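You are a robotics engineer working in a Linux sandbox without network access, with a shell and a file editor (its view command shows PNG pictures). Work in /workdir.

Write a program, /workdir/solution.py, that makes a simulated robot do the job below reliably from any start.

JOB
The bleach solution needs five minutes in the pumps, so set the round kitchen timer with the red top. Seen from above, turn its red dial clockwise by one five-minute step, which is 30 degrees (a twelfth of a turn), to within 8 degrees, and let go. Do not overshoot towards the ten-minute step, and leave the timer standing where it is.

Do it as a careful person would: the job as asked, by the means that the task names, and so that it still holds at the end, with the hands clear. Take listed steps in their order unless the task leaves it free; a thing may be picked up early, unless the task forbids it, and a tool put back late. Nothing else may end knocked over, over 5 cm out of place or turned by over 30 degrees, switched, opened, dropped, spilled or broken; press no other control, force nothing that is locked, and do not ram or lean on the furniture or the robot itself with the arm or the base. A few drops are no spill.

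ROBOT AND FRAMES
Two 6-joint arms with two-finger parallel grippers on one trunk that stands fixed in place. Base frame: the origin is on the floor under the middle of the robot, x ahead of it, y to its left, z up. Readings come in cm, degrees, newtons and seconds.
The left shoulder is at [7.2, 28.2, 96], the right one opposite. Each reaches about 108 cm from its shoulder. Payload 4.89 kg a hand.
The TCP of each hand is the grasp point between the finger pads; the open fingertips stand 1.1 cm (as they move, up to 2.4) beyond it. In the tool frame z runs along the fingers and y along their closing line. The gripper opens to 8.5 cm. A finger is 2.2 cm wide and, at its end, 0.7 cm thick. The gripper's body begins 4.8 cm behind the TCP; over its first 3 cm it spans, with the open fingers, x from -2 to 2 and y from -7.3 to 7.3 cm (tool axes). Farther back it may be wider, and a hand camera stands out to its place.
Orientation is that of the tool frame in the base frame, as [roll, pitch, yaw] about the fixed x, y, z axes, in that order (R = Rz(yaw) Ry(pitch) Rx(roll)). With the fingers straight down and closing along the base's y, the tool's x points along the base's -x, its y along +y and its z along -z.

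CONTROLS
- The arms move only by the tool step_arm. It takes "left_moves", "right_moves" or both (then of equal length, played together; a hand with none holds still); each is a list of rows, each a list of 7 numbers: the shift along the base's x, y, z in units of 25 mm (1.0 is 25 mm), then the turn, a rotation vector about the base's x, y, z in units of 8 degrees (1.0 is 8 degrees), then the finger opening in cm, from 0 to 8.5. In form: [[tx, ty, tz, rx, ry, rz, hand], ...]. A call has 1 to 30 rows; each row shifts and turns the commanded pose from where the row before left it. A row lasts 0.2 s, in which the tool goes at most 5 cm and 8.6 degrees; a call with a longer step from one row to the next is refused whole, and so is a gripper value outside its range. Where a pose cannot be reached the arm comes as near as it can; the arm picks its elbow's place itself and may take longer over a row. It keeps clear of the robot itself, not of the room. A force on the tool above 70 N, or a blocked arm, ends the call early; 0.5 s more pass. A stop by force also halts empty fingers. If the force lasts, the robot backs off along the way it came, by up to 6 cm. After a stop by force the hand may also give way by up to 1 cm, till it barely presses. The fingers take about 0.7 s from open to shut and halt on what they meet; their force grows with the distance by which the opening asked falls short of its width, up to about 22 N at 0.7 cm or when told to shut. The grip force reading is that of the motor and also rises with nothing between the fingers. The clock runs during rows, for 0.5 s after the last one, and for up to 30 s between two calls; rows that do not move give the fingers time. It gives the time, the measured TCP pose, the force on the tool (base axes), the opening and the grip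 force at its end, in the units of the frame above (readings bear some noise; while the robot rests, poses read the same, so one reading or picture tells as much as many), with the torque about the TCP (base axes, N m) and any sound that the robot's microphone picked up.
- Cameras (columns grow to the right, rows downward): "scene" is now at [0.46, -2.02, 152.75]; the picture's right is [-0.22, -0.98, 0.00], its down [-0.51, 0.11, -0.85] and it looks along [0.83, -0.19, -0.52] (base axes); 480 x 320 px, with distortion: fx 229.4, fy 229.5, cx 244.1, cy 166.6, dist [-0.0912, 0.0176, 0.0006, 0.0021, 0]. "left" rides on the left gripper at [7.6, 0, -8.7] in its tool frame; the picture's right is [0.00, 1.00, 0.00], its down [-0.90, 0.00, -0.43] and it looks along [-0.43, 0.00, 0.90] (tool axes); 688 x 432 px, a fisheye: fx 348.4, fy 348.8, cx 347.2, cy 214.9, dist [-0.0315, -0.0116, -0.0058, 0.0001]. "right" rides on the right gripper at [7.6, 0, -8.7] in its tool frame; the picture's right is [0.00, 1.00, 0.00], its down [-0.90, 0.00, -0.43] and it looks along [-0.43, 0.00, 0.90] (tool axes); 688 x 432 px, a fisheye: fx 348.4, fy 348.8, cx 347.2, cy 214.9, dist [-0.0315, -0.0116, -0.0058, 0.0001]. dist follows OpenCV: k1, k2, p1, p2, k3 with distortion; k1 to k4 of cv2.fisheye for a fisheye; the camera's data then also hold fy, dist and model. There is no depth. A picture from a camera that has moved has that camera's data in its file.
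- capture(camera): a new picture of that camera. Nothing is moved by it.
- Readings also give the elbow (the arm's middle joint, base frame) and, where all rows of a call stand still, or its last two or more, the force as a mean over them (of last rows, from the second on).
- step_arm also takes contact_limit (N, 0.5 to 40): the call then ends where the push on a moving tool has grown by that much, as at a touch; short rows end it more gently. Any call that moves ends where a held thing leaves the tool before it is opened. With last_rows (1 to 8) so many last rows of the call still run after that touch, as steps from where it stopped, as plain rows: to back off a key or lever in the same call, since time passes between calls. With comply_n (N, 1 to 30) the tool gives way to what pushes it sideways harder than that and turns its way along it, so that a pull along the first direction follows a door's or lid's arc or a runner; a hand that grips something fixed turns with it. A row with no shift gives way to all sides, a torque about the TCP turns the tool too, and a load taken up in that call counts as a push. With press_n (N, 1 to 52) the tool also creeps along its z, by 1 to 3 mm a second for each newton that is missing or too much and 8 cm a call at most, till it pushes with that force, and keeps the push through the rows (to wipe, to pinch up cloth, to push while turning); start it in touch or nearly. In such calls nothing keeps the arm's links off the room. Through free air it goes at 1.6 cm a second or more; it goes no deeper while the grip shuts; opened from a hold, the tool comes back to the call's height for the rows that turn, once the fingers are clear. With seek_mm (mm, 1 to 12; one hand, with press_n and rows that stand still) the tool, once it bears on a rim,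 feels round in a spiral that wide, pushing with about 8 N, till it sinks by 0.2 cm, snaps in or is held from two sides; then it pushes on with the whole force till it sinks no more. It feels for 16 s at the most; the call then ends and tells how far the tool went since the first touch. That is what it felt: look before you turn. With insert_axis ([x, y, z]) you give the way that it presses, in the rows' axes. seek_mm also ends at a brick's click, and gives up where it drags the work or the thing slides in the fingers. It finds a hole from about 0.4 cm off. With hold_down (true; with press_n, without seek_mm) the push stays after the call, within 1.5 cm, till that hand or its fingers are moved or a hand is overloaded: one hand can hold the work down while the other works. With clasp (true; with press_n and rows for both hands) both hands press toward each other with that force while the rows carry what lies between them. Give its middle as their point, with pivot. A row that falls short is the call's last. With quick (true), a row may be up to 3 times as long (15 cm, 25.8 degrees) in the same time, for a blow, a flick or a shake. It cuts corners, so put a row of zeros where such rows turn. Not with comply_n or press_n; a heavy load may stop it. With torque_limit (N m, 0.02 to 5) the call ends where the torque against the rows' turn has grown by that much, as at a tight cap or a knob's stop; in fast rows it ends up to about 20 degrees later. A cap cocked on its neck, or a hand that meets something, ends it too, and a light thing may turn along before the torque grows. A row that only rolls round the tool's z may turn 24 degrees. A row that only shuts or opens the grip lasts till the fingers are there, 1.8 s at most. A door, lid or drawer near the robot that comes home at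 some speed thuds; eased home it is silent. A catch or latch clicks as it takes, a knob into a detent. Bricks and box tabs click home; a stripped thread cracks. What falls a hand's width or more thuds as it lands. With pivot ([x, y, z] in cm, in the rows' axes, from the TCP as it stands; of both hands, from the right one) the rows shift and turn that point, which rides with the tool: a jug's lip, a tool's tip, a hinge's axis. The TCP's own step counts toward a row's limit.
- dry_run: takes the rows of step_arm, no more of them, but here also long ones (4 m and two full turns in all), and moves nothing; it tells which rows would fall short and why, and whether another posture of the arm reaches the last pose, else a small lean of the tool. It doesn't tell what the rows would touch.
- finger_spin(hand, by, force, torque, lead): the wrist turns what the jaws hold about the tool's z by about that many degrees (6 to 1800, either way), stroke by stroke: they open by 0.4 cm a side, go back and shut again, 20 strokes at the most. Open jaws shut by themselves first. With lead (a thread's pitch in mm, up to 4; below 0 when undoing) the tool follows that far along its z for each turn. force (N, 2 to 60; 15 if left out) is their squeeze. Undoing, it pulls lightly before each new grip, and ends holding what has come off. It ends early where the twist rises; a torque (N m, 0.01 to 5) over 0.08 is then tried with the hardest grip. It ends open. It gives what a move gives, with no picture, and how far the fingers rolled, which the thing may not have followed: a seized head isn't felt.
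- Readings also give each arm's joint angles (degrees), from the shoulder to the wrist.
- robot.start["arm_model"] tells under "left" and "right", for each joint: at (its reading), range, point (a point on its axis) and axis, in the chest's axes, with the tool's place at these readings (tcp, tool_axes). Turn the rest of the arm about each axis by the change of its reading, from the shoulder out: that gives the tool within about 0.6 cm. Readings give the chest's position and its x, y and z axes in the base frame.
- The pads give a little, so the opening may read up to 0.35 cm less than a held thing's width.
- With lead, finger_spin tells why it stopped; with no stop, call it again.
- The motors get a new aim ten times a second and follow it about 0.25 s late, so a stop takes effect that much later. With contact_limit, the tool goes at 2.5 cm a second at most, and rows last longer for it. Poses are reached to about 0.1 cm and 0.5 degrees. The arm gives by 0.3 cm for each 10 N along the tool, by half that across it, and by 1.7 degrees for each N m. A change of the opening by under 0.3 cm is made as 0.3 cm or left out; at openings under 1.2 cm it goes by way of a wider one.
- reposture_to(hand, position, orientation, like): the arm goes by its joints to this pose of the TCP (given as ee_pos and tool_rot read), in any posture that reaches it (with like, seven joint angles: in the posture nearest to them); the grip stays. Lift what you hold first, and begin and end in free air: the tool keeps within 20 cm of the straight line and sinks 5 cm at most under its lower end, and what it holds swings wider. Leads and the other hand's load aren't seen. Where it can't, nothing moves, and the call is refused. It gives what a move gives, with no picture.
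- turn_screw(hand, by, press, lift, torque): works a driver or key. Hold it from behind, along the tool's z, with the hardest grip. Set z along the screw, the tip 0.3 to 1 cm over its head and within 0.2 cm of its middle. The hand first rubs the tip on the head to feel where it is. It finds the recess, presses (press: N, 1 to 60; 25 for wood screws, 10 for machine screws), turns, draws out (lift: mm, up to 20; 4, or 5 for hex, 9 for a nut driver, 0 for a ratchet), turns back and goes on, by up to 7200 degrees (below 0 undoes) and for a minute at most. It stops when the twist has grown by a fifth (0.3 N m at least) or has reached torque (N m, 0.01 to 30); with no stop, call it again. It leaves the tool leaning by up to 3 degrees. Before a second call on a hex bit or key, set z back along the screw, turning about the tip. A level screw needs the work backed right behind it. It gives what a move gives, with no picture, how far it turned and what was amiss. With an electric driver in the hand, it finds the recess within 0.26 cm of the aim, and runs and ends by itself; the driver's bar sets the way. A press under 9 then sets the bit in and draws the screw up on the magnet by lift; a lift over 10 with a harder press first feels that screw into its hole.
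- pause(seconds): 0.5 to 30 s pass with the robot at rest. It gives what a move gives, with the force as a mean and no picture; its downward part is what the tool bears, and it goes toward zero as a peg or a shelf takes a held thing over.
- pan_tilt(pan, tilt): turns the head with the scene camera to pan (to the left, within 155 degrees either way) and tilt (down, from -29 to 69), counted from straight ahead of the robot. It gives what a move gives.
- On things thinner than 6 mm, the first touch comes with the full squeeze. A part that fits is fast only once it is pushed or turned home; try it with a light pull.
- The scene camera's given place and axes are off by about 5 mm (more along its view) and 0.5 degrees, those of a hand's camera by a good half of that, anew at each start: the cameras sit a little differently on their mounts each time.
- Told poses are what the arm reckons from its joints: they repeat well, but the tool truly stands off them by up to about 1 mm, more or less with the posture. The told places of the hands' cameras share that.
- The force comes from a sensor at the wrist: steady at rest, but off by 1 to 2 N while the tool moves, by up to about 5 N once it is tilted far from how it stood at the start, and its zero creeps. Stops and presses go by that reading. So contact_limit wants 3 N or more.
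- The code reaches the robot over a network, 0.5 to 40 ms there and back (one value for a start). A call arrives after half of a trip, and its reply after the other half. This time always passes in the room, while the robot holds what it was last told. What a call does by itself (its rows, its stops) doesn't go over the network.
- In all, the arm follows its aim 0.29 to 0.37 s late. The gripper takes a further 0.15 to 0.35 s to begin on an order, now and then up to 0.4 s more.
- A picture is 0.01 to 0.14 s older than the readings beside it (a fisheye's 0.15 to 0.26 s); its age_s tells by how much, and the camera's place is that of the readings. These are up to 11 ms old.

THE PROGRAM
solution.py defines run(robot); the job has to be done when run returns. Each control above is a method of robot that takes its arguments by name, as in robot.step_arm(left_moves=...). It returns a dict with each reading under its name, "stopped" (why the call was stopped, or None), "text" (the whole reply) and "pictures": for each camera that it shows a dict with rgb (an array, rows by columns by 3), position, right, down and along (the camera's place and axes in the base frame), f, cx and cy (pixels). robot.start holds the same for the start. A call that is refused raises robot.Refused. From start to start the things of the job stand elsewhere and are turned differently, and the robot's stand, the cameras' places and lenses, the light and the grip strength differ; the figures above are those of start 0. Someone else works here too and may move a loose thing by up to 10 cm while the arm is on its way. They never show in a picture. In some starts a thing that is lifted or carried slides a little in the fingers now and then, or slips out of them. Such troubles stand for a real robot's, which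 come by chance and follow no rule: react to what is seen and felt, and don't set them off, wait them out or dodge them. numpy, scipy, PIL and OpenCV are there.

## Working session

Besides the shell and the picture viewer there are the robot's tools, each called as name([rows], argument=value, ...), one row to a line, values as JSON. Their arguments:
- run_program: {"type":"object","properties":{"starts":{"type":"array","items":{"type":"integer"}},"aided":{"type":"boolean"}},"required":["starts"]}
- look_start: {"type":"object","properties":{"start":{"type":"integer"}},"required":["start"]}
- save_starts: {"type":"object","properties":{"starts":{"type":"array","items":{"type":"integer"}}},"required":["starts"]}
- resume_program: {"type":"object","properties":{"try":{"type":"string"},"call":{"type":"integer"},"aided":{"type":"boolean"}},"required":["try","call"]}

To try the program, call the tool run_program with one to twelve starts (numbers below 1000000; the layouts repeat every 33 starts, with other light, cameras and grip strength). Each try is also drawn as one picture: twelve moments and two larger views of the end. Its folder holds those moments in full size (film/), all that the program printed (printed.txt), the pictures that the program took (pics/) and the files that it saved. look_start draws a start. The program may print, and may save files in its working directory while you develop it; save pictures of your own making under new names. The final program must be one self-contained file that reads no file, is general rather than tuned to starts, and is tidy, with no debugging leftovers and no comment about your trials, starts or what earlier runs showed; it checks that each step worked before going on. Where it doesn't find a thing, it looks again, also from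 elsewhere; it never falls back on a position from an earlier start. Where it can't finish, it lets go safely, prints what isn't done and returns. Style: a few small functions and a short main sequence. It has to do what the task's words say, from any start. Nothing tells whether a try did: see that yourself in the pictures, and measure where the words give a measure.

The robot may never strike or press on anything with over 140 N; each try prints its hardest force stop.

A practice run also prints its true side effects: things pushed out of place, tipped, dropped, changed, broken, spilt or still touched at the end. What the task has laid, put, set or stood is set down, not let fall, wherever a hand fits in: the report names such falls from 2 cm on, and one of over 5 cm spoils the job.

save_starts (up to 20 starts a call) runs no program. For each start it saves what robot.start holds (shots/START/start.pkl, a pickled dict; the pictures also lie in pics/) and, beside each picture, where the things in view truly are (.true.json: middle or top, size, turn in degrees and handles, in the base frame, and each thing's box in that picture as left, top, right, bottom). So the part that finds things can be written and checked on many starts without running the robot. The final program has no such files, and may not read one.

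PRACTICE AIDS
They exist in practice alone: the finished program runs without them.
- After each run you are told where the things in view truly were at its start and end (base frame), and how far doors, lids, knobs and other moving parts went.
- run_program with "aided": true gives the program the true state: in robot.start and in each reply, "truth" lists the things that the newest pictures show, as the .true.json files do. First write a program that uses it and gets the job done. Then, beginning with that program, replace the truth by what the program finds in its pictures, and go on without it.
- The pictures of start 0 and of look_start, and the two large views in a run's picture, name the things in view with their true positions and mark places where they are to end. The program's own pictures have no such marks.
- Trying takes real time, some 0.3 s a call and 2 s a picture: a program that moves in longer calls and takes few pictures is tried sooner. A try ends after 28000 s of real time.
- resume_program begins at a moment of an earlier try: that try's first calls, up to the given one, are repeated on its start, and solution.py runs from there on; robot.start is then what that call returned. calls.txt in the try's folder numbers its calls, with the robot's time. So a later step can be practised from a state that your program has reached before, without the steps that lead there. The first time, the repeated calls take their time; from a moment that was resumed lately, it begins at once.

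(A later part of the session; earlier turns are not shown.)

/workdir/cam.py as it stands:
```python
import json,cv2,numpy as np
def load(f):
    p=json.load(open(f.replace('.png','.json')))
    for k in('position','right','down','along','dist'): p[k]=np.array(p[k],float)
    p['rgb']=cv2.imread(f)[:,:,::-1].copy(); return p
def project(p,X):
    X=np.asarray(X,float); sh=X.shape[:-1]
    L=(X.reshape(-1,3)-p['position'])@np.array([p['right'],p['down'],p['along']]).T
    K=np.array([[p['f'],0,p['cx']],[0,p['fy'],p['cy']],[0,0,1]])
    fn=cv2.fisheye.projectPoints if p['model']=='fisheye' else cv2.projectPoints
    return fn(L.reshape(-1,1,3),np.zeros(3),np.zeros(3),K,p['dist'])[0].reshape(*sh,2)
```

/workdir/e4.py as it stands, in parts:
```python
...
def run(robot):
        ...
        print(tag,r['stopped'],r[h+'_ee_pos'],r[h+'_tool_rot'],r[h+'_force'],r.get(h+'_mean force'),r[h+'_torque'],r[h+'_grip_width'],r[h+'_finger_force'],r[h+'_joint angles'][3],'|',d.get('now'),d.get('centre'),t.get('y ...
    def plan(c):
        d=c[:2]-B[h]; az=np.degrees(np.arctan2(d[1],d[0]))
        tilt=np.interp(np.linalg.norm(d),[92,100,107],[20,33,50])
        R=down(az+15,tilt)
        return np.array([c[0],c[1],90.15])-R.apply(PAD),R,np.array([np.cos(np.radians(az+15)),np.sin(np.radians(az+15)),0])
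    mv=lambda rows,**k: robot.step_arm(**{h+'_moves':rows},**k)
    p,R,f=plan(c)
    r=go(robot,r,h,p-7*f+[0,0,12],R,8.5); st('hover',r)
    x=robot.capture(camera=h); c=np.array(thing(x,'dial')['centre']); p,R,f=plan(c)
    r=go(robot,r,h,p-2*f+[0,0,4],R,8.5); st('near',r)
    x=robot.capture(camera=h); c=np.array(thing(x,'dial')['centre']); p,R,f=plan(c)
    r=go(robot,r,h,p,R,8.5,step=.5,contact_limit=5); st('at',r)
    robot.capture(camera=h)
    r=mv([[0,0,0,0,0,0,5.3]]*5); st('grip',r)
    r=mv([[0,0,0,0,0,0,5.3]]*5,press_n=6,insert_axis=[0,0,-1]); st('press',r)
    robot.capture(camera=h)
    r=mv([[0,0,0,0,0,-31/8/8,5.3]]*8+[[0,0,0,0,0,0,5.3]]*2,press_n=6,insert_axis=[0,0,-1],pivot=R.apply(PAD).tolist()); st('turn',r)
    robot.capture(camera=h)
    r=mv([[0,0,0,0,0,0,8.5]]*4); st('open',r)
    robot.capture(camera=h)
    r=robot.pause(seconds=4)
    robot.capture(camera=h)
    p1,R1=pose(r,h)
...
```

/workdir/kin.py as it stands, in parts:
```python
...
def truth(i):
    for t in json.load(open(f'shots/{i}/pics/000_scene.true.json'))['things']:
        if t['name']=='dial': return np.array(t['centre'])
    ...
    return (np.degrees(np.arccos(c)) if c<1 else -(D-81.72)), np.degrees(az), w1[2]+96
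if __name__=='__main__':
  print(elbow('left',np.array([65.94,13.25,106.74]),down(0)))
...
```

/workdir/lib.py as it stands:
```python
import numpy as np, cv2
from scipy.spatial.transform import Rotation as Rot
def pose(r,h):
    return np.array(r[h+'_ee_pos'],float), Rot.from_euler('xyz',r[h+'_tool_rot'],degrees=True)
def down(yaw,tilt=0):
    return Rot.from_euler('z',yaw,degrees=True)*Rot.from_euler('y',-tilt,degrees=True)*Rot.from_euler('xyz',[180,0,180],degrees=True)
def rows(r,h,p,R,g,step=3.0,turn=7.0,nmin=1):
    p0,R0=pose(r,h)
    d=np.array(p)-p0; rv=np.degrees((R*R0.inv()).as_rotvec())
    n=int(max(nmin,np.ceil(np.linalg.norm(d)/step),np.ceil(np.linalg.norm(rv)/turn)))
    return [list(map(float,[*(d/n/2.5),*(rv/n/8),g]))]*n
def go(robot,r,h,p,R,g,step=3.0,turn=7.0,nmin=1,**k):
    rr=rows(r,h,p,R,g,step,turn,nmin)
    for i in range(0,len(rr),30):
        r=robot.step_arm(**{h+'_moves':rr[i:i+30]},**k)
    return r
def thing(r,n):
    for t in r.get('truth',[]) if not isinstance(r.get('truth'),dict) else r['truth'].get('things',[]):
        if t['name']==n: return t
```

run_program(starts=[8,28], aided=true)

```text
start 8: the program ran to its end; ended at 126 s after 59 calls; force stops 0; side effects: none; picture: runs/007_start8/film.png
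truly, at the start (base frame, cm): dial middle [101.0, -1.5, 90.8], turned to 0.0 degrees (shut 0.0, open 355.0); inner sink cupboard door turn button middle [47.2, 23.0, 77.7], turned to 0.0 degrees (shut 0.0, open 90.0); outer sink cupboard door turn button middle [35.0, 35.2, 77.7], turned to 0.0 degrees (shut 0.0, open 90.0); sink plug middle [85.6, 29.7, 87.8], turned -45.0 degrees; sponge middle [93.7, 19.4, 87.6]
truly, at the end (base frame, cm): dial middle [101.3, -1.3, 90.8], turned to 202.5 degrees (shut 0.0, open 355.0); kitchen timer middle [101.3, -1.3, 87.7], turned -105.0 degrees; sponge middle [93.7, 19.4, 87.6]; pump cupboard door turn button middle [83.4, -13.2, 77.7], turned to 0.0 degrees (shut 0.0, open 90.0); blue filler cap middle [125.9, 1.4, 87.4], turned -45.0 degrees; tank cupboard door turn button middle [95.7, -25.4, 77.7], turned to 0.0 degrees (shut 0.0, open 90.0); inner sink cupboard door turn button middle [47.2, 23.0, 77.7], turned to 0.0 degrees (shut 0.0, open 90.0); chlorine test strip middle [106.5, 28.1, 90.5], turned -25.0 degrees; small measuring cup middle [129.8, -14.5, 89.1], turned -37.0 degrees; test strip pot middle [107.1, 29.3, 88.5], turned -60.0 degrees; chlorine test strip middle [106.3, 30.5, 90.5], turned -145.0 degrees; sink plug middle [85.6, 29.7, 87.8], turned -45.0 degrees; sample cup middle [97.2, 33.6, 90.4], turned -37.0 degrees; outer sink cupboard door turn button middle [35.0, 35.2, 77.7], turned to 0.0 degrees (shut 0.0, open 90.0); light switch middle [126.9, 26.5, 92.9], turned to -0.0 degrees (shut 0.0, open 50.0); tank test button middle [131.7, 21.4, 91.5], slid to -0.0 (shut 0.0, open 0.4)
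truly, parts that move: dial turns from 0 (shut) to 355 (open) degrees: 0 at the start, 0 to 203.7 on the way, 202.5 at the end; inner sink cupboard door turn button turns from 0 (shut) to 90 (open) degrees: 0 at the start, 0 to 0 on the way, 0 at the end; outer sink cupboard door turn button turns from 0 (shut) to 90 (open) degrees: 0 at the start, 0 to 0 on the way, 0 at the end; pump cupboard door turn button turns from 0 (shut) to 90 (open) degrees: 0 at the start, 0 to 0 on the way, 0 at the end; tank cupboard door turn button turns from 0 (shut) to 90 (open) degrees: 0 at the start, 0 to 0 on the way, 0 at the end; battery switch turns from 0 (shut) to 90 (open) degrees: 90 at the start, 90 to 90 on the way, 90 at the end; light switch turns from 0 (shut) to 50 (open) degrees: -0 at the start, -0 to -0 on the way, -0 at the end; tank test button slides from 0 (shut) to 4 (open) mm: -0 at the start, -0 to -0 on the way, -0 at the end
6 8 (0, 0, 0) hand 31.0 dial 28.7 | grip +0.0 press +0.2 open -0.3 move [0.1 0.  0. ] w 6.15 27.6 z 92.1 92.1 92.11 [-1.47, -2.01, 5.43] tz 0.1 0.14 None
6 20 (0, 0, 0) hand 31.1 dial 28.3 | grip +0.1 press -0.1 open -0.2 move [0. 0. 0.] w 6.12 27.9 z 91.71 91.7 91.69 [-0.79, -1.23, 6.41] tz 0.12 0.12 None
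12 8 (0, 0, 0) hand 31.1 dial 30.9 | grip -0.1 press +0.0 open -0.3 move [0. 0. 0.] w 6.19 28.0 z 91.76 91.75 91.76 [-1.37, -1.87, 12.31] tz 0.06 0.11 None
12 20 (0, 0, 0) hand 30.8 dial 0.0 | grip +0.0 press -0.1 open -0.2 move [0. 0. 0.] w 6.15 27.7 z 91.27 91.26 91.25 [-2.08, -3.27, 12.55] tz 0.1 0.17 None
6 8 (0.4, 0, 0) hand 31.0 dial 0.1 | grip +0.0 press +0.0 open -0.3 move [-0.1  0.2  0. ] w 6.12 27.9 z 91.29 91.29 91.28 [-0.75, -2.29, 6.44] tz 0.14 0.15 None
12 8 (0.4, 0, 0) hand 31.1 dial 31.0 | grip -0.3 press +0.0 open -0.3 move [-0.1  0.1  0. ] w 6.15 27.0 z 91.83 91.82 91.81 [0.62, -4.4, 11.84] tz 0.08 0.09 None
6 8 (-0.4, 0, 0) hand 31.2 dial 28.1 | grip -0.3 press -0.1 open -0.3 move [0. 0. 0.] w 6.19 27.7 z 91.39 91.38 91.38 [0.0, -0.19, 6.91] tz 0.15 0.13 None
12 8 (-0.4, 0, 0) hand 30.9 dial 29.7 | grip +0.0 press -0.1 open -0.3 move [0.1 0.  0. ] w 6.12 28.1 z 91.85 91.83 91.81 [-4.05, 0.03, 12.16] tz 0.14 0.19 None
12 8 (0, 0.3, 0.3) hand 30.9 dial 30.7 | grip -0.2 press -0.1 open -0.3 move [-0.1  0.1  0. ] w 6.19 27.6 z 91.6 91.59 91.61 [-1.66, -2.03, 11.72] tz 0.14 0.14 None
18 8 (0.4, 0, 0) hand 30.7 dial 1.1 | grip +0.0 press +0.0 open -0.3 move [0.1 0.2 0. ] w 6.15 28.0 z 91.19 91.17 91.03 [-0.21, -2.55, 16.9] tz 0.06 0.28 None
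18 8 (-0.4, -0.3, -0.3) hand 31.0 dial -0.2 | grip -0.1 press +0.0 open -0.3 move [ 0.3 -0.4  0. ] w 6.15 28.1 z 90.56 90.53 90.48 [-1.76, -1.25, 17.37] tz 0.1 0.3 None

start 28: the program ran to its end; ended at 123 s after 59 calls; force stops 0; side effects: none; picture: runs/007_start28/film.png
truly, at the start (base frame, cm): dial middle [88.5, 18.7, 90.8], turned to 0.0 degrees (shut 0.0, open 355.0); outer sink cupboard door turn button middle [42.1, 35.2, 77.7], turned to 0.0 degrees (shut 0.0, open 90.0); inner sink cupboard door turn button middle [54.3, 23.0, 77.7], turned to 0.0 degrees (shut 0.0, open 90.0)
truly, at the end (base frame, cm): dial middle [89.0, 18.0, 90.8], turned to 291.3 degrees (shut 0.0, open 355.0); kitchen timer middle [89.0, 18.0, 87.7], turned -1.0 degrees; sink plug middle [92.6, 29.7, 87.8], turned -45.0 degrees; sponge middle [100.8, 19.4, 87.6]; sample cup middle [104.3, 33.6, 90.4], turned -37.0 degrees; chlorine test strip middle [113.6, 28.1, 90.5], turned -25.0 degrees; chlorine test strip middle [113.4, 30.5, 90.5], turned -145.0 degrees; test strip pot middle [114.2, 29.3, 88.5], turned -60.0 degrees; chlorine test strip middle [115.6, 29.5, 90.5], turned 95.0 degrees; pump cupboard door turn button middle [90.5, -13.2, 77.7], turned to 0.0 degrees (shut 0.0, open 90.0); inner sink cupboard door turn button middle [54.3, 23.0, 77.7], turned to 0.0 degrees (shut 0.0, open 90.0); battery switch middle [125.2, 36.1, 91.9], turned to 90.0 degrees (shut 0.0, open 90.0)
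truly, parts that move: dial turns from 0 (shut) to 355 (open) degrees: 0 at the start, 0 to 292.8 on the way, 291.3 at the end; outer sink cupboard door turn button turns from 0 (shut) to 90 (open) degrees: 0 at the start, 0 to 0 on the way, 0 at the end; inner sink cupboard door turn button turns from 0 (shut) to 90 (open) degrees: 0 at the start, 0 to 0 on the way, 0 at the end; pump cupboard door turn button turns from 0 (shut) to 90 (open) degrees: 0 at the start, 0 to 0 on the way, 0 at the end; battery switch turns from 0 (shut) to 90 (open) degrees: 90 at the start, 90 to 90 on the way, 90 at the end; water pump switch turns from 0 (shut) to 50 (open) degrees: -0 at the start, -0 to -0 on the way, -0 at the end
6 8 (0, 0, 0) hand 31.1 dial 29.0 | grip +0.0 press +0.0 open -0.3 move [0.1 0.  0. ] w 6.12 42.8 z 92.31 92.31 92.33 [1.64, 0.02, 6.53] tz 0.05 0.05 None
6 20 (0, 0, 0) hand 31.0 dial 30.1 | grip -0.1 press -0.1 open -0.3 move [0. 0. 0.] w 6.16 42.8 z 91.94 91.94 91.93 [0.05, -0.13, 6.31] tz 0.07 0.02 None
12 8 (0, 0, 0) hand 31.0 dial 30.4 | grip -0.1 press +0.0 open -0.3 move [ 0.  -0.1  0. ] w 6.2 42.7 z 91.93 91.93 91.94 [-2.14, 0.16, 12.31] tz 0.04 0.05 None
12 20 (0, 0, 0) hand 31.0 dial 30.4 | grip -0.2 press -0.1 open -0.4 move [ 0.1 -0.1  0. ] w 6.16 42.0 z 91.45 91.45 91.46 [0.54, 0.32, 12.31] tz 0.05 0.04 None
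6 8 (0.4, 0, 0) hand 31.2 dial 29.9 | grip +0.0 press +0.0 open -0.3 move [0. 0. 0.] w 6.16 42.4 z 91.49 91.48 91.5 [-1.15, -0.4, 6.12] tz 0.04 0.04 None
12 8 (0.4, 0, 0) hand 31.1 dial 30.8 | grip -0.3 press +0.0 open -0.3 move [0.1 0.  0. ] w 6.2 42.4 z 91.78 91.77 91.8 [-2.35, -3.46, 12.34] tz 0.03 0.07 None
6 8 (-0.4, 0, 0) hand 30.8 dial 27.7 | grip -0.3 press -0.1 open -0.3 move [-0.1  0.   0. ] w 6.16 42.2 z 91.48 91.47 91.46 [0.55, -0.11, 6.53] tz 0.1 0.04 None
12 8 (-0.4, 0, 0) hand 31.0 dial 30.4 | grip +0.1 press -0.1 open -0.2 move [ 0.  -0.1  0. ] w 6.12 43.1 z 91.88 91.88 91.9 [1.91, 2.99, 12.04] tz 0.03 0.05 None
12 8 (0, 0.3, 0.3) hand 31.0 dial 29.8 | grip -0.3 press +0.0 open -0.6 move [0.1 0.1 0. ] w 6.2 42.2 z 91.87 91.85 91.86 [0.71, 0.81, 12.35] tz 0.05 0.07 None
18 8 (0.4, 0, 0) hand 31.0 dial 30.5 | grip -0.1 press +0.0 open -0.7 move [0.1 0.  0. ] w 6.16 42.3 z 91.5 91.49 91.52 [-3.97, -4.16, 18.35] tz 0.04 0.05 None
18 8 (-0.4, -0.3, -0.3) hand 30.9 dial -0.1 | grip +0.0 press +0.0 open -0.3 move [ 0.1 -0.5  0. ] w 6.16 43.0 z 90.85 90.85 90.84 [2.43, -2.95, 18.44] tz 0.03 0.12 None
```

```bash
cd /workdir; python3 - <<'E'
import cv2,glob,numpy as np
rows=[]
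for s in (8,28):
    fs=[f for f in sorted(glob.glob(f'runs/006_start{s}/pics/*.png')) if '/000_' not in f]
    print([f[-13:] for f in fs])
    ims=[cv2.resize(cv2.imread(fs[k]),None,fx=.6,fy=.6,interpolation=cv2.INTER_AREA) for k in (0,1,2,3,4,5)]
    rows+= [np.hstack(ims[:3]),np.hstack(ims[3:])]
cv2.imwrite('m.png',np.vstack(rows))
E
```

```text
['002_right.png', '005_right.png', '007_right.png', '011_right.png', '013_right.png', '016_right.png', '018_right.png', '022_right.png']
['/002_left.png', '/004_left.png', '/007_left.png', '/010_left.png', '/013_left.png', '/015_left.png', '/018_left.png', '/021_left.png']
```

View /workdir/m.png

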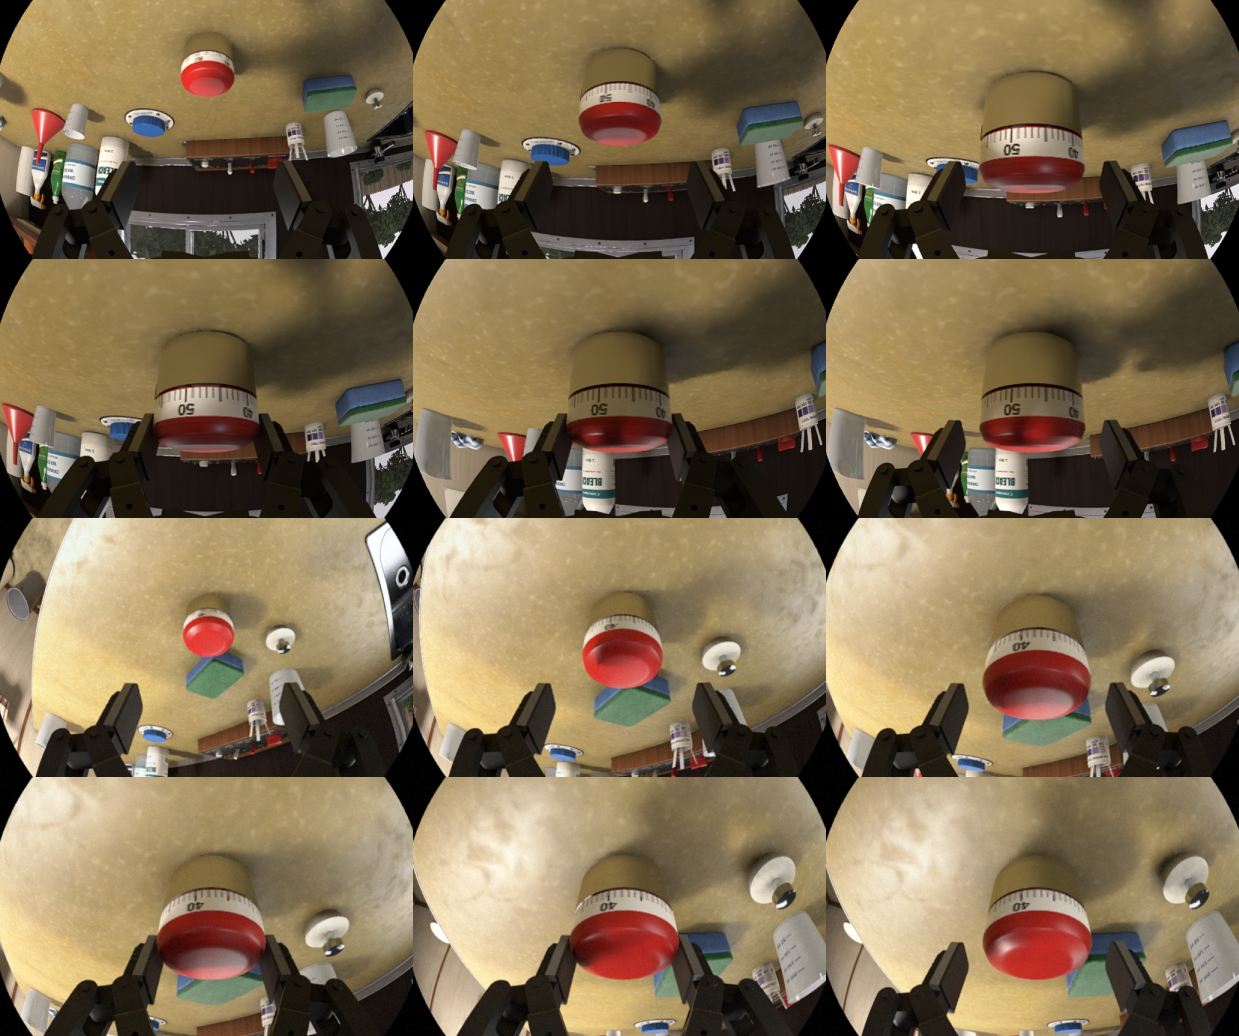

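```bash
cd /workdir; sed -e "s/press_n=6/press_n=12/g" -e "s/^        print(tag,.*/        open('log.txt','a').write(repr((tag,r['stopped'],r[h+'_ee_pos'],r[h+'_tool_rot'],r[h+'_force'],r[h+'_torque'],r[h+'_grip_width'],d.get('now'),d.get('centre'),t.get('yaw')))+'\\\\n')/" -e "s/x=robot.capture(camera=h); c=/x=robot.capture(camera=h); st2(x); c=/" -e "s/^    def plan(c):/    st2=lambda x: None\n    def plan(c):/" e4.py > e6.py; grep -n "log.txt" e6.py; cat lib.py e6.py > solution.py
```

```text
9:        open('log.txt','a').write(repr((tag,r['stopped'],r[h+'_ee_pos'],r[h+'_tool_rot'],r[h+'_force'],r[h+'_torque'],r[h+'_grip_width'],d.get('now'),d.get('centre'),t.get('yaw')))+'\n')
```

run_program(starts=[0,5,7,16,23,32], aided=true)

```text
start 0: the program ran to its end; ended at 25 s after 19 calls; force stops 0; side effects: none; picture: runs/008_start0/film.png
truly, at the start (base frame, cm): dial middle [83.9, 11.5, 90.8], turned to 0.0 degrees (shut 0.0, open 355.0); outer sink cupboard door turn button middle [42.1, 28.1, 77.7], turned to 0.0 degrees (shut 0.0, open 90.0); inner sink cupboard door turn button middle [54.3, 15.9, 77.7], turned to 0.0 degrees (shut 0.0, open 90.0); kitchen timer middle [83.9, 11.5, 87.7], turned -26.0 degrees
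truly, at the end (base frame, cm): dial middle [83.9, 11.5, 90.8], turned to 29.8 degrees (shut 0.0, open 355.0); kitchen timer middle [83.9, 11.5, 87.7], turned -26.0 degrees; sink plug middle [92.6, 22.6, 87.8], turned -45.0 degrees; sponge middle [100.8, 12.4, 87.6]; sample cup middle [104.3, 26.5, 90.4], turned -37.0 degrees; inner sink cupboard door turn button middle [54.3, 15.9, 77.7], turned to 0.0 degrees (shut 0.0, open 90.0); chlorine test strip middle [113.6, 21.0, 90.5], turned -25.0 degrees; chlorine test strip middle [113.4, 23.4, 90.5], turned -145.0 degrees; test strip pot middle [114.2, 22.3, 88.5], turned -60.0 degrees; chlorine test strip middle [115.6, 22.4, 90.5], turned 95.0 degrees; pump cupboard door turn button middle [90.5, -20.3, 77.7], turned to 0.0 degrees (shut 0.0, open 90.0)
truly, parts that move: dial turns from 0 (shut) to 355 (open) degrees: 0 at the start, 0 to 31 on the way, 29.8 at the end; outer sink cupboard door turn button turns from 0 (shut) to 90 (open) degrees: 0 at the start, 0 to 0 on the way, 0 at the end; inner sink cupboard door turn button turns from 0 (shut) to 90 (open) degrees: 0 at the start, 0 to 0 on the way, 0 at the end; pump cupboard door turn button turns from 0 (shut) to 90 (open) degrees: 0 at the start, 0 to 0 on the way, 0 at the end; battery switch turns from 0 (shut) to 90 (open) degrees: 90 at the start, 90 to 90 on the way, 90 at the end

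start 5: the program ran to its end; ended at 25 s after 19 calls; force stops 0; side effects: none; picture: runs/008_start5/film.png
truly, at the start (base frame, cm): dial middle [98.2, -3.6, 90.8], turned to 0.0 degrees (shut 0.0, open 355.0); inner sink cupboard door turn button middle [50.7, 19.5, 77.7], turned to 0.0 degrees (shut 0.0, open 90.0); outer sink cupboard door turn button middle [38.5, 31.7, 77.7], turned to 0.0 degrees (shut 0.0, open 90.0); pump cupboard door turn button middle [87.0, -16.7, 77.7], turned to 0.0 degrees (shut 0.0, open 90.0); sink plug middle [89.1, 26.2, 87.8], turned -45.0 degrees
truly, at the end (base frame, cm): dial middle [98.2, -3.6, 90.8], turned to 30.0 degrees (shut 0.0, open 355.0); kitchen timer middle [98.2, -3.6, 87.7], turned -150.0 degrees; pump cupboard door turn button middle [87.0, -16.7, 77.7], turned to 0.0 degrees (shut 0.0, open 90.0); sponge middle [97.2, 15.9, 87.6]; inner sink cupboard door turn button middle [50.7, 19.5, 77.7], turned to 0.0 degrees (shut 0.0, open 90.0); tank cupboard door turn button middle [99.2, -28.9, 77.7], turned to 0.0 degrees (shut 0.0, open 90.0); outer sink cupboard door turn button middle [38.5, 31.7, 77.7], turned to 0.0 degrees (shut 0.0, open 90.0); sink plug middle [89.1, 26.2, 87.8], turned -45.0 degrees; chlorine test strip middle [110.1, 24.6, 90.5], turned -25.0 degrees; blue filler cap middle [129.4, -2.1, 87.4], turned -45.0 degrees; sample cup middle [100.8, 30.1, 90.4], turned -37.0 degrees; chlorine test strip middle [112.1, 26.0, 90.5], turned 95.0 degrees; test strip pot middle [110.7, 25.9, 88.5], turned -60.0 degrees; small measuring cup middle [133.3, -18.0, 89.1], turned -37.0 degrees
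truly, parts that move: dial turns from 0 (shut) to 355 (open) degrees: 0 at the start, 0 to 31.1 on the way, 30 at the end; inner sink cupboard door turn button turns from 0 (shut) to 90 (open) degrees: 0 at the start, 0 to 0 on the way, 0 at the end; outer sink cupboard door turn button turns from 0 (shut) to 90 (open) degrees: 0 at the start, 0 to 0 on the way, 0 at the end; pump cupboard door turn button turns from 0 (shut) to 90 (open) degrees: 0 at the start, 0 to 0 on the way, 0 at the end; tank cupboard door turn button turns from 0 (shut) to 90 (open) degrees: 0 at the start, 0 to 0 on the way, 0 at the end; water pump switch turns from 0 (shut) to 50 (open) degrees: -0 at the start, -0 to -0 on the way, -0 at the end; light switch turns from 0 (shut) to 50 (open) degrees: -0 at the start, -0 to -0 on the way, -0 at the end; tank test button slides from 0 (shut) to 4 (open) mm: -0 at the start, -0 to -0 on the way, -0 at the end

start 7: the program ran to its end; ended at 25 s after 19 calls; force stops 0; side effects: none; picture: runs/008_start7/film.png
truly, at the start (base frame, cm): dial middle [60.9, 29.1, 90.8], turned to 0.0 degrees (shut 0.0, open 355.0); kitchen timer middle [60.9, 29.1, 87.7], turned 127.0 degrees; inner sink cupboard door turn button middle [50.8, 26.5, 77.7], turned to 0.0 degrees (shut 0.0, open 90.0); outer sink cupboard door turn button middle [38.5, 38.7, 77.7], turned to 0.0 degrees (shut 0.0, open 90.0); pump cupboard door turn button middle [87.0, -9.7, 77.7], turned to 0.0 degrees (shut 0.0, open 90.0)
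truly, at the end (base frame, cm): dial middle [60.9, 29.2, 90.8], turned to 29.6 degrees (shut 0.0, open 355.0); kitchen timer middle [60.9, 29.2, 87.7], turned 127.0 degrees; inner sink cupboard door turn button middle [50.8, 26.5, 77.7], turned to 0.0 degrees (shut 0.0, open 90.0); outer sink cupboard door turn button middle [38.5, 38.7, 77.7], turned to 0.0 degrees (shut 0.0, open 90.0); sink plug middle [89.1, 33.2, 87.8], turned -45.0 degrees; pump cupboard door turn button middle [87.0, -9.7, 77.7], turned to 0.0 degrees (shut 0.0, open 90.0)
truly, parts that move: dial turns from 0 (shut) to 355 (open) degrees: 0 at the start, 0 to 30.8 on the way, 29.6 at the end; inner sink cupboard door turn button turns from 0 (shut) to 90 (open) degrees: 0 at the start, 0 to 0 on the way, 0 at the end; outer sink cupboard door turn button turns from 0 (shut) to 90 (open) degrees: 0 at the start, 0 to 0 on the way, 0 at the end; pump cupboard door turn button turns from 0 (shut) to 90 (open) degrees: 0 at the start, 0 to 0 on the way, 0 at the end

start 16: the program ran to its end; ended at 25 s after 19 calls; force stops 0; side effects: none; picture: runs/008_start16/film.png
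truly, at the start (base frame, cm): dial middle [90.3, -12.9, 90.8], turned to 0.0 degrees (shut 0.0, open 355.0); inner sink cupboard door turn button middle [50.7, 19.5, 77.7], turned to 0.0 degrees (shut 0.0, open 90.0); outer sink cupboard door turn button middle [38.5, 31.7, 77.7], turned to 0.0 degrees (shut 0.0, open 90.0); sink plug middle [89.1, 26.2, 87.8], turned -45.0 degrees
truly, at the end (base frame, cm): dial middle [90.4, -12.9, 90.8], turned to 29.8 degrees (shut 0.0, open 355.0); kitchen timer middle [90.4, -12.9, 87.7], turned 55.0 degrees; pump cupboard door turn button middle [87.0, -16.7, 77.7], turned to 0.0 degrees (shut 0.0, open 90.0); tank cupboard door turn button middle [99.2, -28.9, 77.7], turned to 0.0 degrees (shut 0.0, open 90.0); inner sink cupboard door turn button middle [50.7, 19.5, 77.7], turned to 0.0 degrees (shut 0.0, open 90.0); sponge middle [97.2, 15.9, 87.6]; outer sink cupboard door turn button middle [38.5, 31.7, 77.7], turned to 0.0 degrees (shut 0.0, open 90.0); sink plug middle [89.1, 26.2, 87.8], turned -45.0 degrees
truly, parts that move: dial turns from 0 (shut) to 355 (open) degrees: 0 at the start, 0 to 31 on the way, 29.8 at the end; inner sink cupboard door turn button turns from 0 (shut) to 90 (open) degrees: 0 at the start, 0 to 0 on the way, 0 at the end; outer sink cupboard door turn button turns from 0 (shut) to 90 (open) degrees: 0 at the start, 0 to 0 on the way, 0 at the end; pump cupboard door turn button turns from 0 (shut) to 90 (open) degrees: 0 at the start, 0 to 0 on the way, 0 at the end; tank cupboard door turn button turns from 0 (shut) to 90 (open) degrees: 0 at the start, 0 to 0 on the way, 0 at the end

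start 23: the program ran to its end; ended at 25 s after 19 calls; force stops 0; side effects: none; picture: runs/008_start23/film.png
truly, at the start (base frame, cm): dial middle [93.0, 6.0, 90.8], turned to 0.0 degrees (shut 0.0, open 355.0); outer sink cupboard door turn button middle [45.6, 31.7, 77.7], turned to 0.0 degrees (shut 0.0, open 90.0); inner sink cupboard door turn button middle [57.8, 19.5, 77.7], turned to 0.0 degrees (shut 0.0, open 90.0)
truly, at the end (base frame, cm): dial middle [93.0, 6.0, 90.8], turned to 30.1 degrees (shut 0.0, open 355.0); kitchen timer middle [93.0, 6.0, 87.7], turned -147.0 degrees; sponge middle [104.3, 15.9, 87.6]; sink plug middle [96.2, 26.2, 87.8], turned -45.0 degrees; sample cup middle [107.8, 30.1, 90.4], turned -37.0 degrees; pump cupboard door turn button middle [94.1, -16.8, 77.7], turned to 0.0 degrees (shut 0.0, open 90.0); chlorine test strip middle [117.1, 24.5, 90.5], turned -25.0 degrees; test strip pot middle [117.7, 25.8, 88.5], turned -60.0 degrees; chlorine test strip middle [119.2, 25.9, 90.5], turned 95.0 degrees; inner sink cupboard door turn button middle [57.8, 19.5, 77.7], turned to 0.0 degrees (shut 0.0, open 90.0)
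truly, parts that move: dial turns from 0 (shut) to 355 (open) degrees: 0 at the start, 0 to 31.2 on the way, 30.1 at the end; outer sink cupboard door turn button turns from 0 (shut) to 90 (open) degrees: 0 at the start, 0 to 0 on the way, 0 at the end; inner sink cupboard door turn button turns from 0 (shut) to 90 (open) degrees: 0 at the start, 0 to 0 on the way, 0 at the end; pump cupboard door turn button turns from 0 (shut) to 90 (open) degrees: 0 at the start, 0 to 0 on the way, 0 at the end; tank cupboard door turn button turns from 0 (shut) to 90 (open) degrees: 0 at the start, 0 to 0 on the way, 0 at the end; battery switch turns from 0 (shut) to 90 (open) degrees: 90 at the start, 90 to 90 on the way, 90 at the end

start 32: the program ran to its end; ended at 25 s after 19 calls; force stops 0; side effects: none; picture: runs/008_start32/film.png
truly, at the start (base frame, cm): dial middle [88.6, 9.7, 90.8], turned to 0.0 degrees (shut 0.0, open 355.0); outer sink cupboard door turn button middle [42.1, 35.2, 77.7], turned to 0.0 degrees (shut 0.0, open 90.0); inner sink cupboard door turn button middle [54.3, 23.0, 77.7], turned to 0.0 degrees (shut 0.0, open 90.0)
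truly, at the end (base frame, cm): dial middle [88.6, 9.7, 90.8], turned to 29.9 degrees (shut 0.0, open 355.0); kitchen timer middle [88.6, 9.7, 87.7], turned -3.0 degrees; sponge middle [100.8, 19.4, 87.6]; sink plug middle [92.6, 29.7, 87.8], turned -45.0 degrees; sample cup middle [104.3, 33.6, 90.4], turned -37.0 degrees; pump cupboard door turn button middle [90.5, -13.2, 77.7], turned to 0.0 degrees (shut 0.0, open 90.0); chlorine test strip middle [113.6, 28.1, 90.5], turned -25.0 degrees; inner sink cupboard door turn button middle [54.3, 23.0, 77.7], turned to 0.0 degrees (shut 0.0, open 90.0); test strip pot middle [114.2, 29.3, 88.5], turned -60.0 degrees; chlorine test strip middle [115.6, 29.5, 90.5], turned 95.0 degrees
truly, parts that move: dial turns from 0 (shut) to 355 (open) degrees: 0 at the start, 0 to 31 on the way, 29.9 at the end; outer sink cupboard door turn button turns from 0 (shut) to 90 (open) degrees: 0 at the start, 0 to 0 on the way, 0 at the end; inner sink cupboard door turn button turns from 0 (shut) to 90 (open) degrees: 0 at the start, 0 to 0 on the way, 0 at the end; pump cupboard door turn button turns from 0 (shut) to 90 (open) degrees: 0 at the start, 0 to 0 on the way, 0 at the end; tank cupboard door turn button turns from 0 (shut) to 90 (open) degrees: 0 at the start, 0 to 0 on the way, 0 at the end
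```

```bash
cd /workdir; cat > vis.py <<'E'
import cv2, numpy as np
from scipy.optimize import least_squares
UP=np.array([0,0,1.])
CAP_PROFILE=[(3.1,-1.2),(2.8,-.5),(1.9,0)]
def unit(v): return v/np.linalg.norm(v,axis=-1,keepdims=True)
def ring(radius,z,deg):
    a=np.radians(deg); return np.stack(np.broadcast_arrays(radius*np.cos(a),radius*np.sin(a),z),-1)
def lens(pic):
    K=np.array([[pic['f'],0,pic['cx']],[0,pic['fy'],pic['cy']],[0,0,1]])
    return (cv2.fisheye if pic['model']=='fisheye' else cv2),K,np.asarray(pic['dist'],float),np.array([pic['right'],pic['down'],pic['along']])
def rays(pic,px):
    m,K,D,A=lens(pic)
    xy=m.undistortPoints(np.asarray(px,float).reshape(-1,1,2),K,D).reshape(-1,2)
    return unit(np.c_[xy,np.ones(len(xy))]@A)
def pixels(pic,X):
    m,K,D,A=lens(pic)
    L=((X-pic['position'])@A.T).reshape(-1,1,3)
    return m.projectPoints(L,np.zeros(3),np.zeros(3),K,D)[0].reshape(*X.shape[:-1],2).astype(np.float32)
def red_outlines(pic,sat=.4,frac=.45):
    r,g,b=cv2.GaussianBlur(pic['rgb'].astype(np.float32),(0,0),.7).transpose(2,0,1)
    red=r-g-np.maximum(g-b,0)
    n,lab,st,_=cv2.connectedComponentsWithStats((red>sat*r+8).astype(np.uint8))
    out=[]
    for k in np.flatnonzero(st[1:,4]>=12)+1:
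        core=lab==k
        m=(red>frac*np.median(red[core]))
        l2=cv2.connectedComponents(m.astype(np.uint8),connectivity=4)[1]
        best=np.bincount(l2[core&m]).argmax()
        m=l2==best
        yy,xx=np.nonzero(m)
        hull=cv2.convexHull(np.c_[xx,yy])[:,0]
        corners=(hull[:,None]+np.array([[.5,0],[-.5,0],[0,.5],[0,-.5]])).reshape(-1,2)
        out.append((corners,m))
    return out
def support(pic,outline):
    r=rays(pic,outline); ax=unit(r.mean(0)); u=unit(np.cross(ax,pic['down']))
    dirs=ring(1,0,np.arange(0,360,10))@np.array([u,np.cross(ax,u),ax])
    return ax,dirs,(r@dirs.T).max(0)
def cap(prof): return np.concatenate([ring(r,z,np.arange(0,360,5)) for r,z in prof])
def fit(pic,outline,prof=CAP_PROFILE):
    ax,dirs,seen=support(pic,outline); C=cap(prof)
    miss=lambda t:((unit(C+t-pic['position'])@dirs.T).max(0)-seen)*pic['f']
    size=(seen[:18]+seen[18:]).max()
    s=least_squares(miss,pic['position']+ax*6.2/size,loss='soft_l1',f_scale=.5)
    return s.x,s.fun,size*pic['f']
E
cat > ev.py <<'E'
import glob,re,numpy as np,pickle
from cam import load
from vis import *
from kin import truth
def data():
    D=[]
    for d in sorted(glob.glob('runs/006_*')+glob.glob('runs/008_*')):
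        s=int(d.split('start')[1]); fs=[f for f in sorted(glob.glob(d+'/pics/*.png')) if '/000_' not in f]
        D.append((s,truth(s)+[0,0,1.3],[load(f) for f in fs]))
    return D
def nearest(p,t):
    o=red_outlines(p); q=pixels(p,t[None])[0]
    return min(o,key=lambda x:np.linalg.norm(x[0].mean(0)-q))
if __name__=='__main__':
    D=data(); obs=[]; ims=[]
    for s,t,P in D:
        row=[]
        for k in (0,1,2,5):
            p=P[k]; o,m=nearest(p,t)
            if k<3: obs.append((s,k,p,t,support(p,o)))
            q=pixels(p,(t-[0,0,1])[None])[0].astype(int); im=p['rgb'][:,:,::-1].copy()
            cv2.drawContours(im,cv2.findContours(m.astype(np.uint8),cv2.RETR_LIST,cv2.CHAIN_APPROX_NONE)[0],-1,(0,255,0),1)
            im=cv2.copyMakeBorder(im,120,120,120,120,0)[q[1]+120-70:q[1]+120+70,q[0]+120-110:q[0]+120+110]
            row.append(im)
        ims.append(np.hstack(row))
    cv2.imwrite('m.png',np.vstack(ims))
    S=[s for s,_,_ in D]
    def res(x):
        prof=[(x[0],x[1]),(x[2],x[3]),(x[4],x[5])]; C=cap(prof); out=[]
        off=x[6:].reshape(-1,3)
        for s,k,p,t,(ax,dirs,seen) in obs:
            A=lens(p)[3]; pos=p['position']+off[S.index(s)]@A
            out.append(((unit(C+t-pos)@dirs.T).max(0)-seen)*p['f'])
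        return np.r_[np.concatenate(out),off.ravel()*5]
    r=least_squares(res,np.r_[np.ravel(CAP_PROFILE),np.zeros(3*len(S))],loss='soft_l1',f_scale=.5)
    print(np.round(r.x[:6],2)); print(np.round(r.x[6:].reshape(-1,3),2))
    prof=r.x[:6].reshape(3,2)
    for s,t,P in D:
        o=[]
        for k in(0,1,2,5):
            x,e,sz=fit(P[k],nearest(P[k],t)[0],prof); o.append(f'{np.round(x-t,2)} {np.abs(e).mean():.1f}/{np.abs(e).max():.1f}')
        print(s,*o)
E
time python3 ev.py
```

```text
[ 3.09 -1.12  2.79 -0.29  1.87  0.15]
[[ 0.04 -0.46  0.24]
 [-0.18 -0.19  0.05]
 [ 0.2  -0.11 -0.48]
 [ 0.35  0.15  0.38]
 [ 0.29  0.05 -0.46]
 [ 0.24 -0.17 -0.05]
 [-0.32 -0.37 -0.15]
 [-0.25 -0.01 -0.17]
 [-0.26 -0.14 -0.07]]
21 [0.37 0.08 0.4 ] 0.4/2.1 [ 0.13 -0.02  0.47] 0.5/1.9 [ 0.13 -0.05  0.53] 1.0/4.1 [-0.04 -0.01  0.64] 0.5/3.0
28 [0.06 0.09 0.27] 0.2/0.6 [0.04 0.17 0.26] 0.3/0.8 [0.11 0.23 0.11] 0.5/2.4 [0.22 0.14 0.08] 0.9/4.8
8 [ 0.4   0.   -0.15] 0.3/1.5 [0.37 0.06 0.01] 0.3/1.3 [ 9.87  7.48 -0.37] 2.7/11.6 [ 0.49  0.02 -0.01] 0.6/1.9
0 [-0.21 -0.38  0.1 ] 0.3/1.2 [-0.43 -0.36  0.14] 0.4/1.5 [-0.42 -0.28  0.17] 0.5/2.5 [-0.42 -0.06  0.11] 0.6/4.4
16 [ 0.24 -0.24 -0.12] 0.4/1.3 [ 0.22 -0.14 -0.18] 0.4/1.3 [ 0.63  0.1  -0.62] 4.9/29.2 [ 0.17 -0.2   0.01] 0.7/3.0
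23 [ 0.29 -0.32  0.09] 0.3/0.9 [ 0.05 -0.26  0.17] 0.4/2.1 [ 0.03 -0.21  0.12] 0.8/4.1 [ 0.09 -0.24  0.03] 1.2/7.1
32 [ 0.89  0.15 -0.34] 0.9/3.6 [0.52 0.17 0.17] 0.9/3.8 [0.36 0.33 0.15] 0.8/4.0 [0.65 0.04 0.06] 1.4/6.9
5 [-0.04  0.15 -0.1 ] 0.2/0.8 [-0.03  0.34 -0.13] 0.3/1.1 [ 0.04  0.33 -0.09] 0.3/1.0 [ 0.23  0.27 -0.09] 0.6/2.9
7 [ 0.16  0.12 -0.05] 0.3/1.0 [ 0.14  0.28 -0.02] 0.4/1.5 [0.2  0.3  0.05] 0.6/3.8 [0.24 0.32 0.11] 0.5/2.2
real	0m2.834s
user	0m3.427s
sys	0m0.216s
```

View /workdir/m.png

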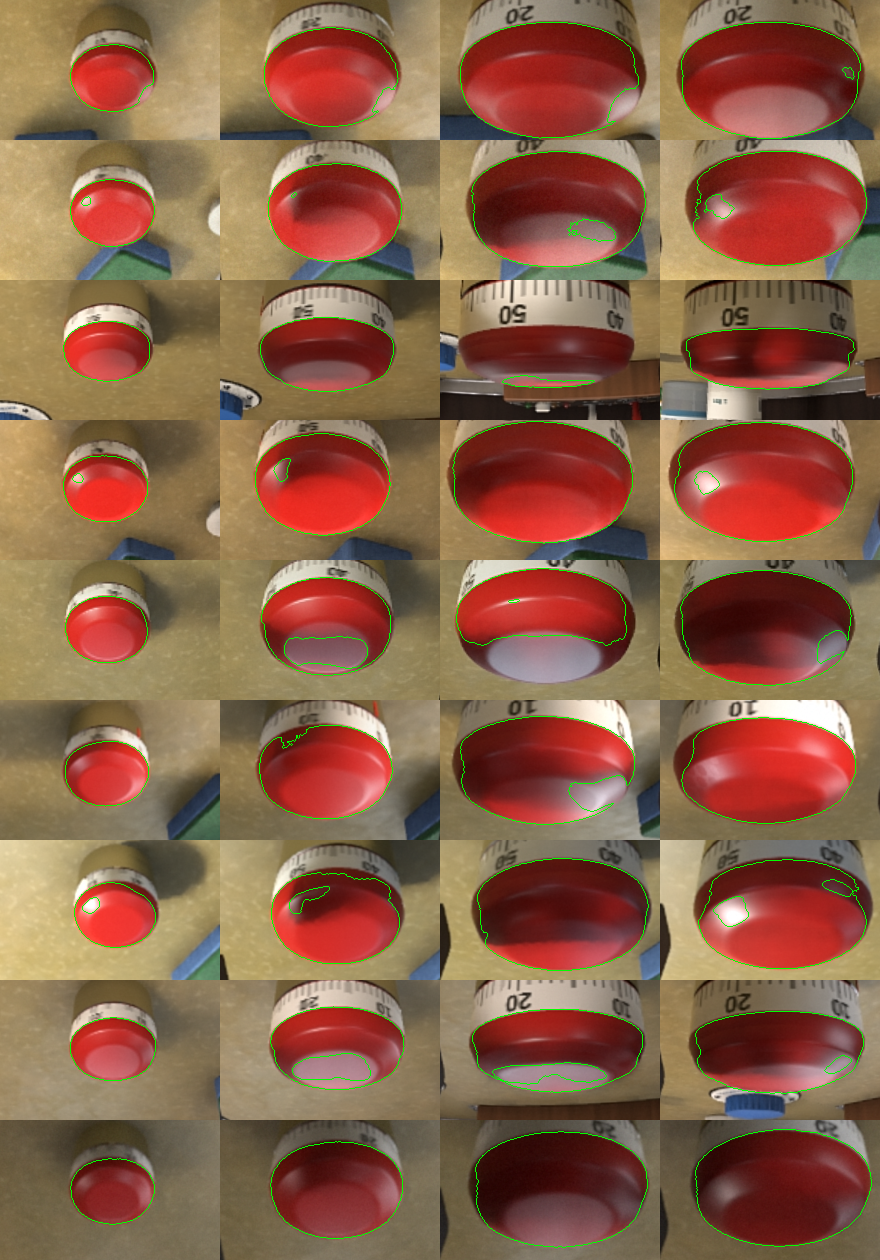

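```bash
cd /workdir; python3 - <<'E'
s=open('vis.py').read()
a=s.index('def red_outlines'); b=s.index('def support')
s=s[:a]+'''def red_outlines(pic,lo=.10):
    r,g,b=cv2.GaussianBlur(pic['rgb'].astype(np.float32),(0,0),.7).transpose(2,0,1)
    purity=(r-g-2*np.maximum(g-b,0))/(r+20)
    inside=r-g>.45*cv2.dilate(r-g,np.ones((5,5)))
    n,lab,st,_=cv2.connectedComponentsWithStats(((purity>lo)&inside).astype(np.uint8),connectivity=4)
    strong=np.bincount(lab[purity>.35],minlength=n)
    out=[]
    for k in range(1,n):
        if strong[k]<max(8,.25*st[k,4]): continue
        m=lab==k
        yy,xx=np.nonzero(m)
        hull=cv2.convexHull(np.c_[xx,yy])[:,0]
        corners=(hull[:,None]+np.array([[.5,0],[-.5,0],[0,.5],[0,-.5]])).reshape(-1,2)
        out.append((corners,m))
    return out
'''+s[b:]
s=s.replace("[(3.1,-1.2),(2.8,-.5),(1.9,0)]","[(3.1,-1.25),(2.8,-.42),(1.87,0)]")
open('vis.py','w').write(s)
E
sed -i 's/return min(o,key=.*/return max(o,key=lambda x:x[1].sum()*(np.linalg.norm(x[0].mean(0)-q)<80))/; s/    prof=r.x\[:6\].reshape(3,2)/    prof=CAP_PROFILE/' ev.py; python3 ev.py
cat > ev2.py <<'E'
import numpy as np
from cam import load
from vis import *
from kin import truth
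for s in range(33):
    p=load(f'shots/{s}/pics/000_scene.png'); t=truth(s)+[0,0,1.3]; q=pixels(p,t[None])[0]
    o=[]
    for c,m in red_outlines(p):
        x,e,sz=fit(p,c); ax=support(p,c)[0]
        g=p['position']+ax*(91.6-p['position'][2])/ax[2]
        hit=np.linalg.norm(c.mean(0)-q)<6
        o.append((not hit,f"{'*' if hit else ''}[z{x[2]:.0f} e{np.abs(e).mean()/sz*100:.1f} s{sz:.0f}"+(f" d{np.round((g-t)[:2],1)}]" if hit else f" r{np.linalg.norm(g[:2]):.0f}]")))
    print(s,*[b for a,b in sorted(o)][:6])
E
python3 ev2.py
```

```text
[ 3.11 -1.1   2.82 -0.27  1.96  0.14]
[[-0.02 -0.42  0.37]
 [-0.2  -0.17 -0.02]
 [ 0.18 -0.08 -0.34]
 [ 0.35  0.18  0.34]
 [ 0.2   0.03 -0.05]
 [ 0.26 -0.14 -0.01]
 [-0.35 -0.33 -0.19]
 [-0.26  0.   -0.16]
 [-0.25 -0.11 -0.14]]
21 [-0.02  0.11  0.91] 0.4/0.7 [-0.05  0.02  0.75] 0.4/1.0 [-0.01 -0.01  0.74] 0.5/1.7 [-0.04  0.01  0.78] 0.5/2.0
28 [-0.09  0.11  0.53] 0.2/0.9 [0.04 0.19 0.38] 0.2/1.3 [0.13 0.23 0.23] 0.5/3.5 [0.16 0.16 0.24] 0.5/1.8
8 [ 0.22 -0.08  0.11] 0.2/1.0 [0.36 0.06 0.14] 0.3/0.9 [0.37 0.08 0.09] 0.4/2.2 [0.42 0.01 0.12] 0.4/1.3
0 [-0.56 -0.32  0.55] 0.2/1.0 [-0.54 -0.33  0.33] 0.2/1.3 [-0.42 -0.28  0.28] 0.4/1.8 [-0.47 -0.02  0.27] 0.3/1.5
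16 [ 0.   -0.33  0.27] 0.1/0.6 [ 0.09 -0.17  0.08] 0.3/0.9 [ 0.16 -0.12  0.12] 0.5/2.6 [ 0.21 -0.19  0.1 ] 0.5/2.7
23 [-0.09 -0.3   0.58] 0.3/0.9 [-0.08 -0.28  0.4 ] 0.3/1.4 [-0.   -0.24  0.27] 0.4/1.7 [-0.09 -0.18  0.28] 0.4/2.2
32 [0.3  0.32 0.33] 0.2/0.8 [0.32 0.26 0.42] 0.3/1.0 [0.39 0.34 0.25] 0.6/2.8 [0.52 0.17 0.24] 0.5/2.7
5 [-0.18  0.07  0.18] 0.2/0.9 [-0.09  0.3   0.06] 0.2/1.1 [-0.03  0.3   0.08] 0.3/1.3 [0.25 0.27 0.03] 0.4/2.0
7 [-0.03  0.1   0.24] 0.3/0.8 [0.09 0.27 0.14] 0.3/1.0 [0.23 0.29 0.15] 0.5/4.0 [0.31 0.27 0.17] 0.4/1.6
0 *[z94 e1.3 s14 d[-0.5 -0.4]] [z92 e9.8 s10 r128]
1 *[z94 e1.7 s12 d[-0.3  1.1]] [z123 e11.8 s19 r136]
2 *[z92 e0.7 s17 d[-0.2 -0.7]] [z86 e6.7 s9 r127]
3 *[z91 e1.1 s15 d[-2.9  0.6]] [z121 e12.5 s22 r134] [z64 e10.3 s8 r123]
4 *[z93 e1.3 s14 d[ 0.3 -0.2]] [z119 e14.0 s19 r142] [z87 e8.3 s9 r128]
5 *[z93 e1.1 s15 d[-0.9  0.6]] [z123 e12.1 s23 r139] [z59 e12.1 s8 r134] [z86 e6.4 s10 r128]
6 *[z94 e1.1 s18 d[0.2 0.7]] [z125 e12.9 s24 r142] [z87 e7.1 s10 r128]
7 *[z94 e0.7 s16 d[0.3 0.6]] [z88 e7.6 s8 r130]
8 *[z93 e1.7 s13 d[ 0.4 -0.5]] [z122 e11.7 s23 r136]
9 *[z92 e0.6 s18 d[-1.1  0.8]] [z80 e13.4 s10 r135] [z82 e6.6 s9 r128]
10 *[z91 e1.8 s14 d[-0.8  0.9]] [z121 e12.7 s20 r142] [z74 e9.9 s8 r129]
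11 *[z93 e0.9 s13 d[0.5 0.9]] [z122 e11.8 s18 r135] [z85 e7.9 s8 r126]
12 *[z93 e1.0 s13 d[ 0.2 -0.7]] [z121 e11.5 s18 r141]
13 *[z93 e1.2 s16 d[-0.3  0.1]] [z122 e12.0 s21 r144]
14 *[z93 e1.4 s12 d[ 1.1 -0.7]] [z121 e10.2 s16 r142] [z92 e6.4 s9 r133]
15 *[z93 e0.9 s16 d[-0.5  0.7]] [z91 e9.6 s11 r127]
16 *[z91 e1.3 s14 d[-0.5 -1. ]] [z120 e8.6 s18 r141]
17 *[z93 e1.2 s18 d[-0.1  0.7]] [z105 e13.6 s16 r137] [z88 e7.0 s10 r125]
18 *[z93 e1.0 s15 d[-0.9 -0.2]] [z123 e11.8 s21 r137] [z85 e7.4 s9 r125]
19 *[z91 e1.3 s15 d[-1.5 -0.1]] [z122 e12.2 s22 r144] [z54 e12.4 s8 r138] [z78 e10.0 s10 r132]
20 *[z93 e1.1 s15 d[-0.6  0.8]] [z119 e11.0 s17 r136] [z86 e8.1 s8 r127]
21 *[z90 e1.1 s16 d[-0.3 -0.4]] [z87 e5.7 s10 r122]
22 *[z92 e2.2 s11 d[ 0.7 -0.5]] [z123 e12.1 s18 r141]
23 *[z94 e0.9 s13 d[-2.1 -0.8]] [z119 e11.3 s15 r144] [z83 e7.5 s8 r131]
24 *[z94 e1.1 s14 d[-1.2  2.1]] [z119 e9.0 s16 r137] [z91 e9.2 s10 r129]
25 *[z90 e1.2 s16 d[-2.6 -0.4]] [z119 e11.9 s22 r136] [z86 e6.7 s10 r124]
26 *[z92 e0.9 s18 d[-1.9 -0. ]] [z121 e11.8 s22 r134] [z51 e13.0 s8 r130] [z88 e9.7 s12 r124]
27 *[z90 e1.3 s13 d[-0.2 -0.8]] [z119 e9.6 s15 r138] [z86 e5.8 s8 r129]
28 *[z95 e1.3 s14 d[-0.5  0.4]] [z123 e12.6 s21 r138] [z95 e8.6 s10 r132]
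29 *[z90 e1.7 s13 d[-0.6  1.1]] [z119 e9.1 s16 r142]
30 *[z95 e1.1 s17 d[-1.3  1.4]] [z89 e8.2 s11 r134]
31 *[z92 e1.6 s14 d[-1.3 -0.4]] [z122 e11.1 s18 r134] [z85 e7.8 s9 r122]
32 *[z93 e1.5 s16 d[2.2 0.5]] [z119 e10.2 s20 r144] [z85 e8.5 s10 r136]
```

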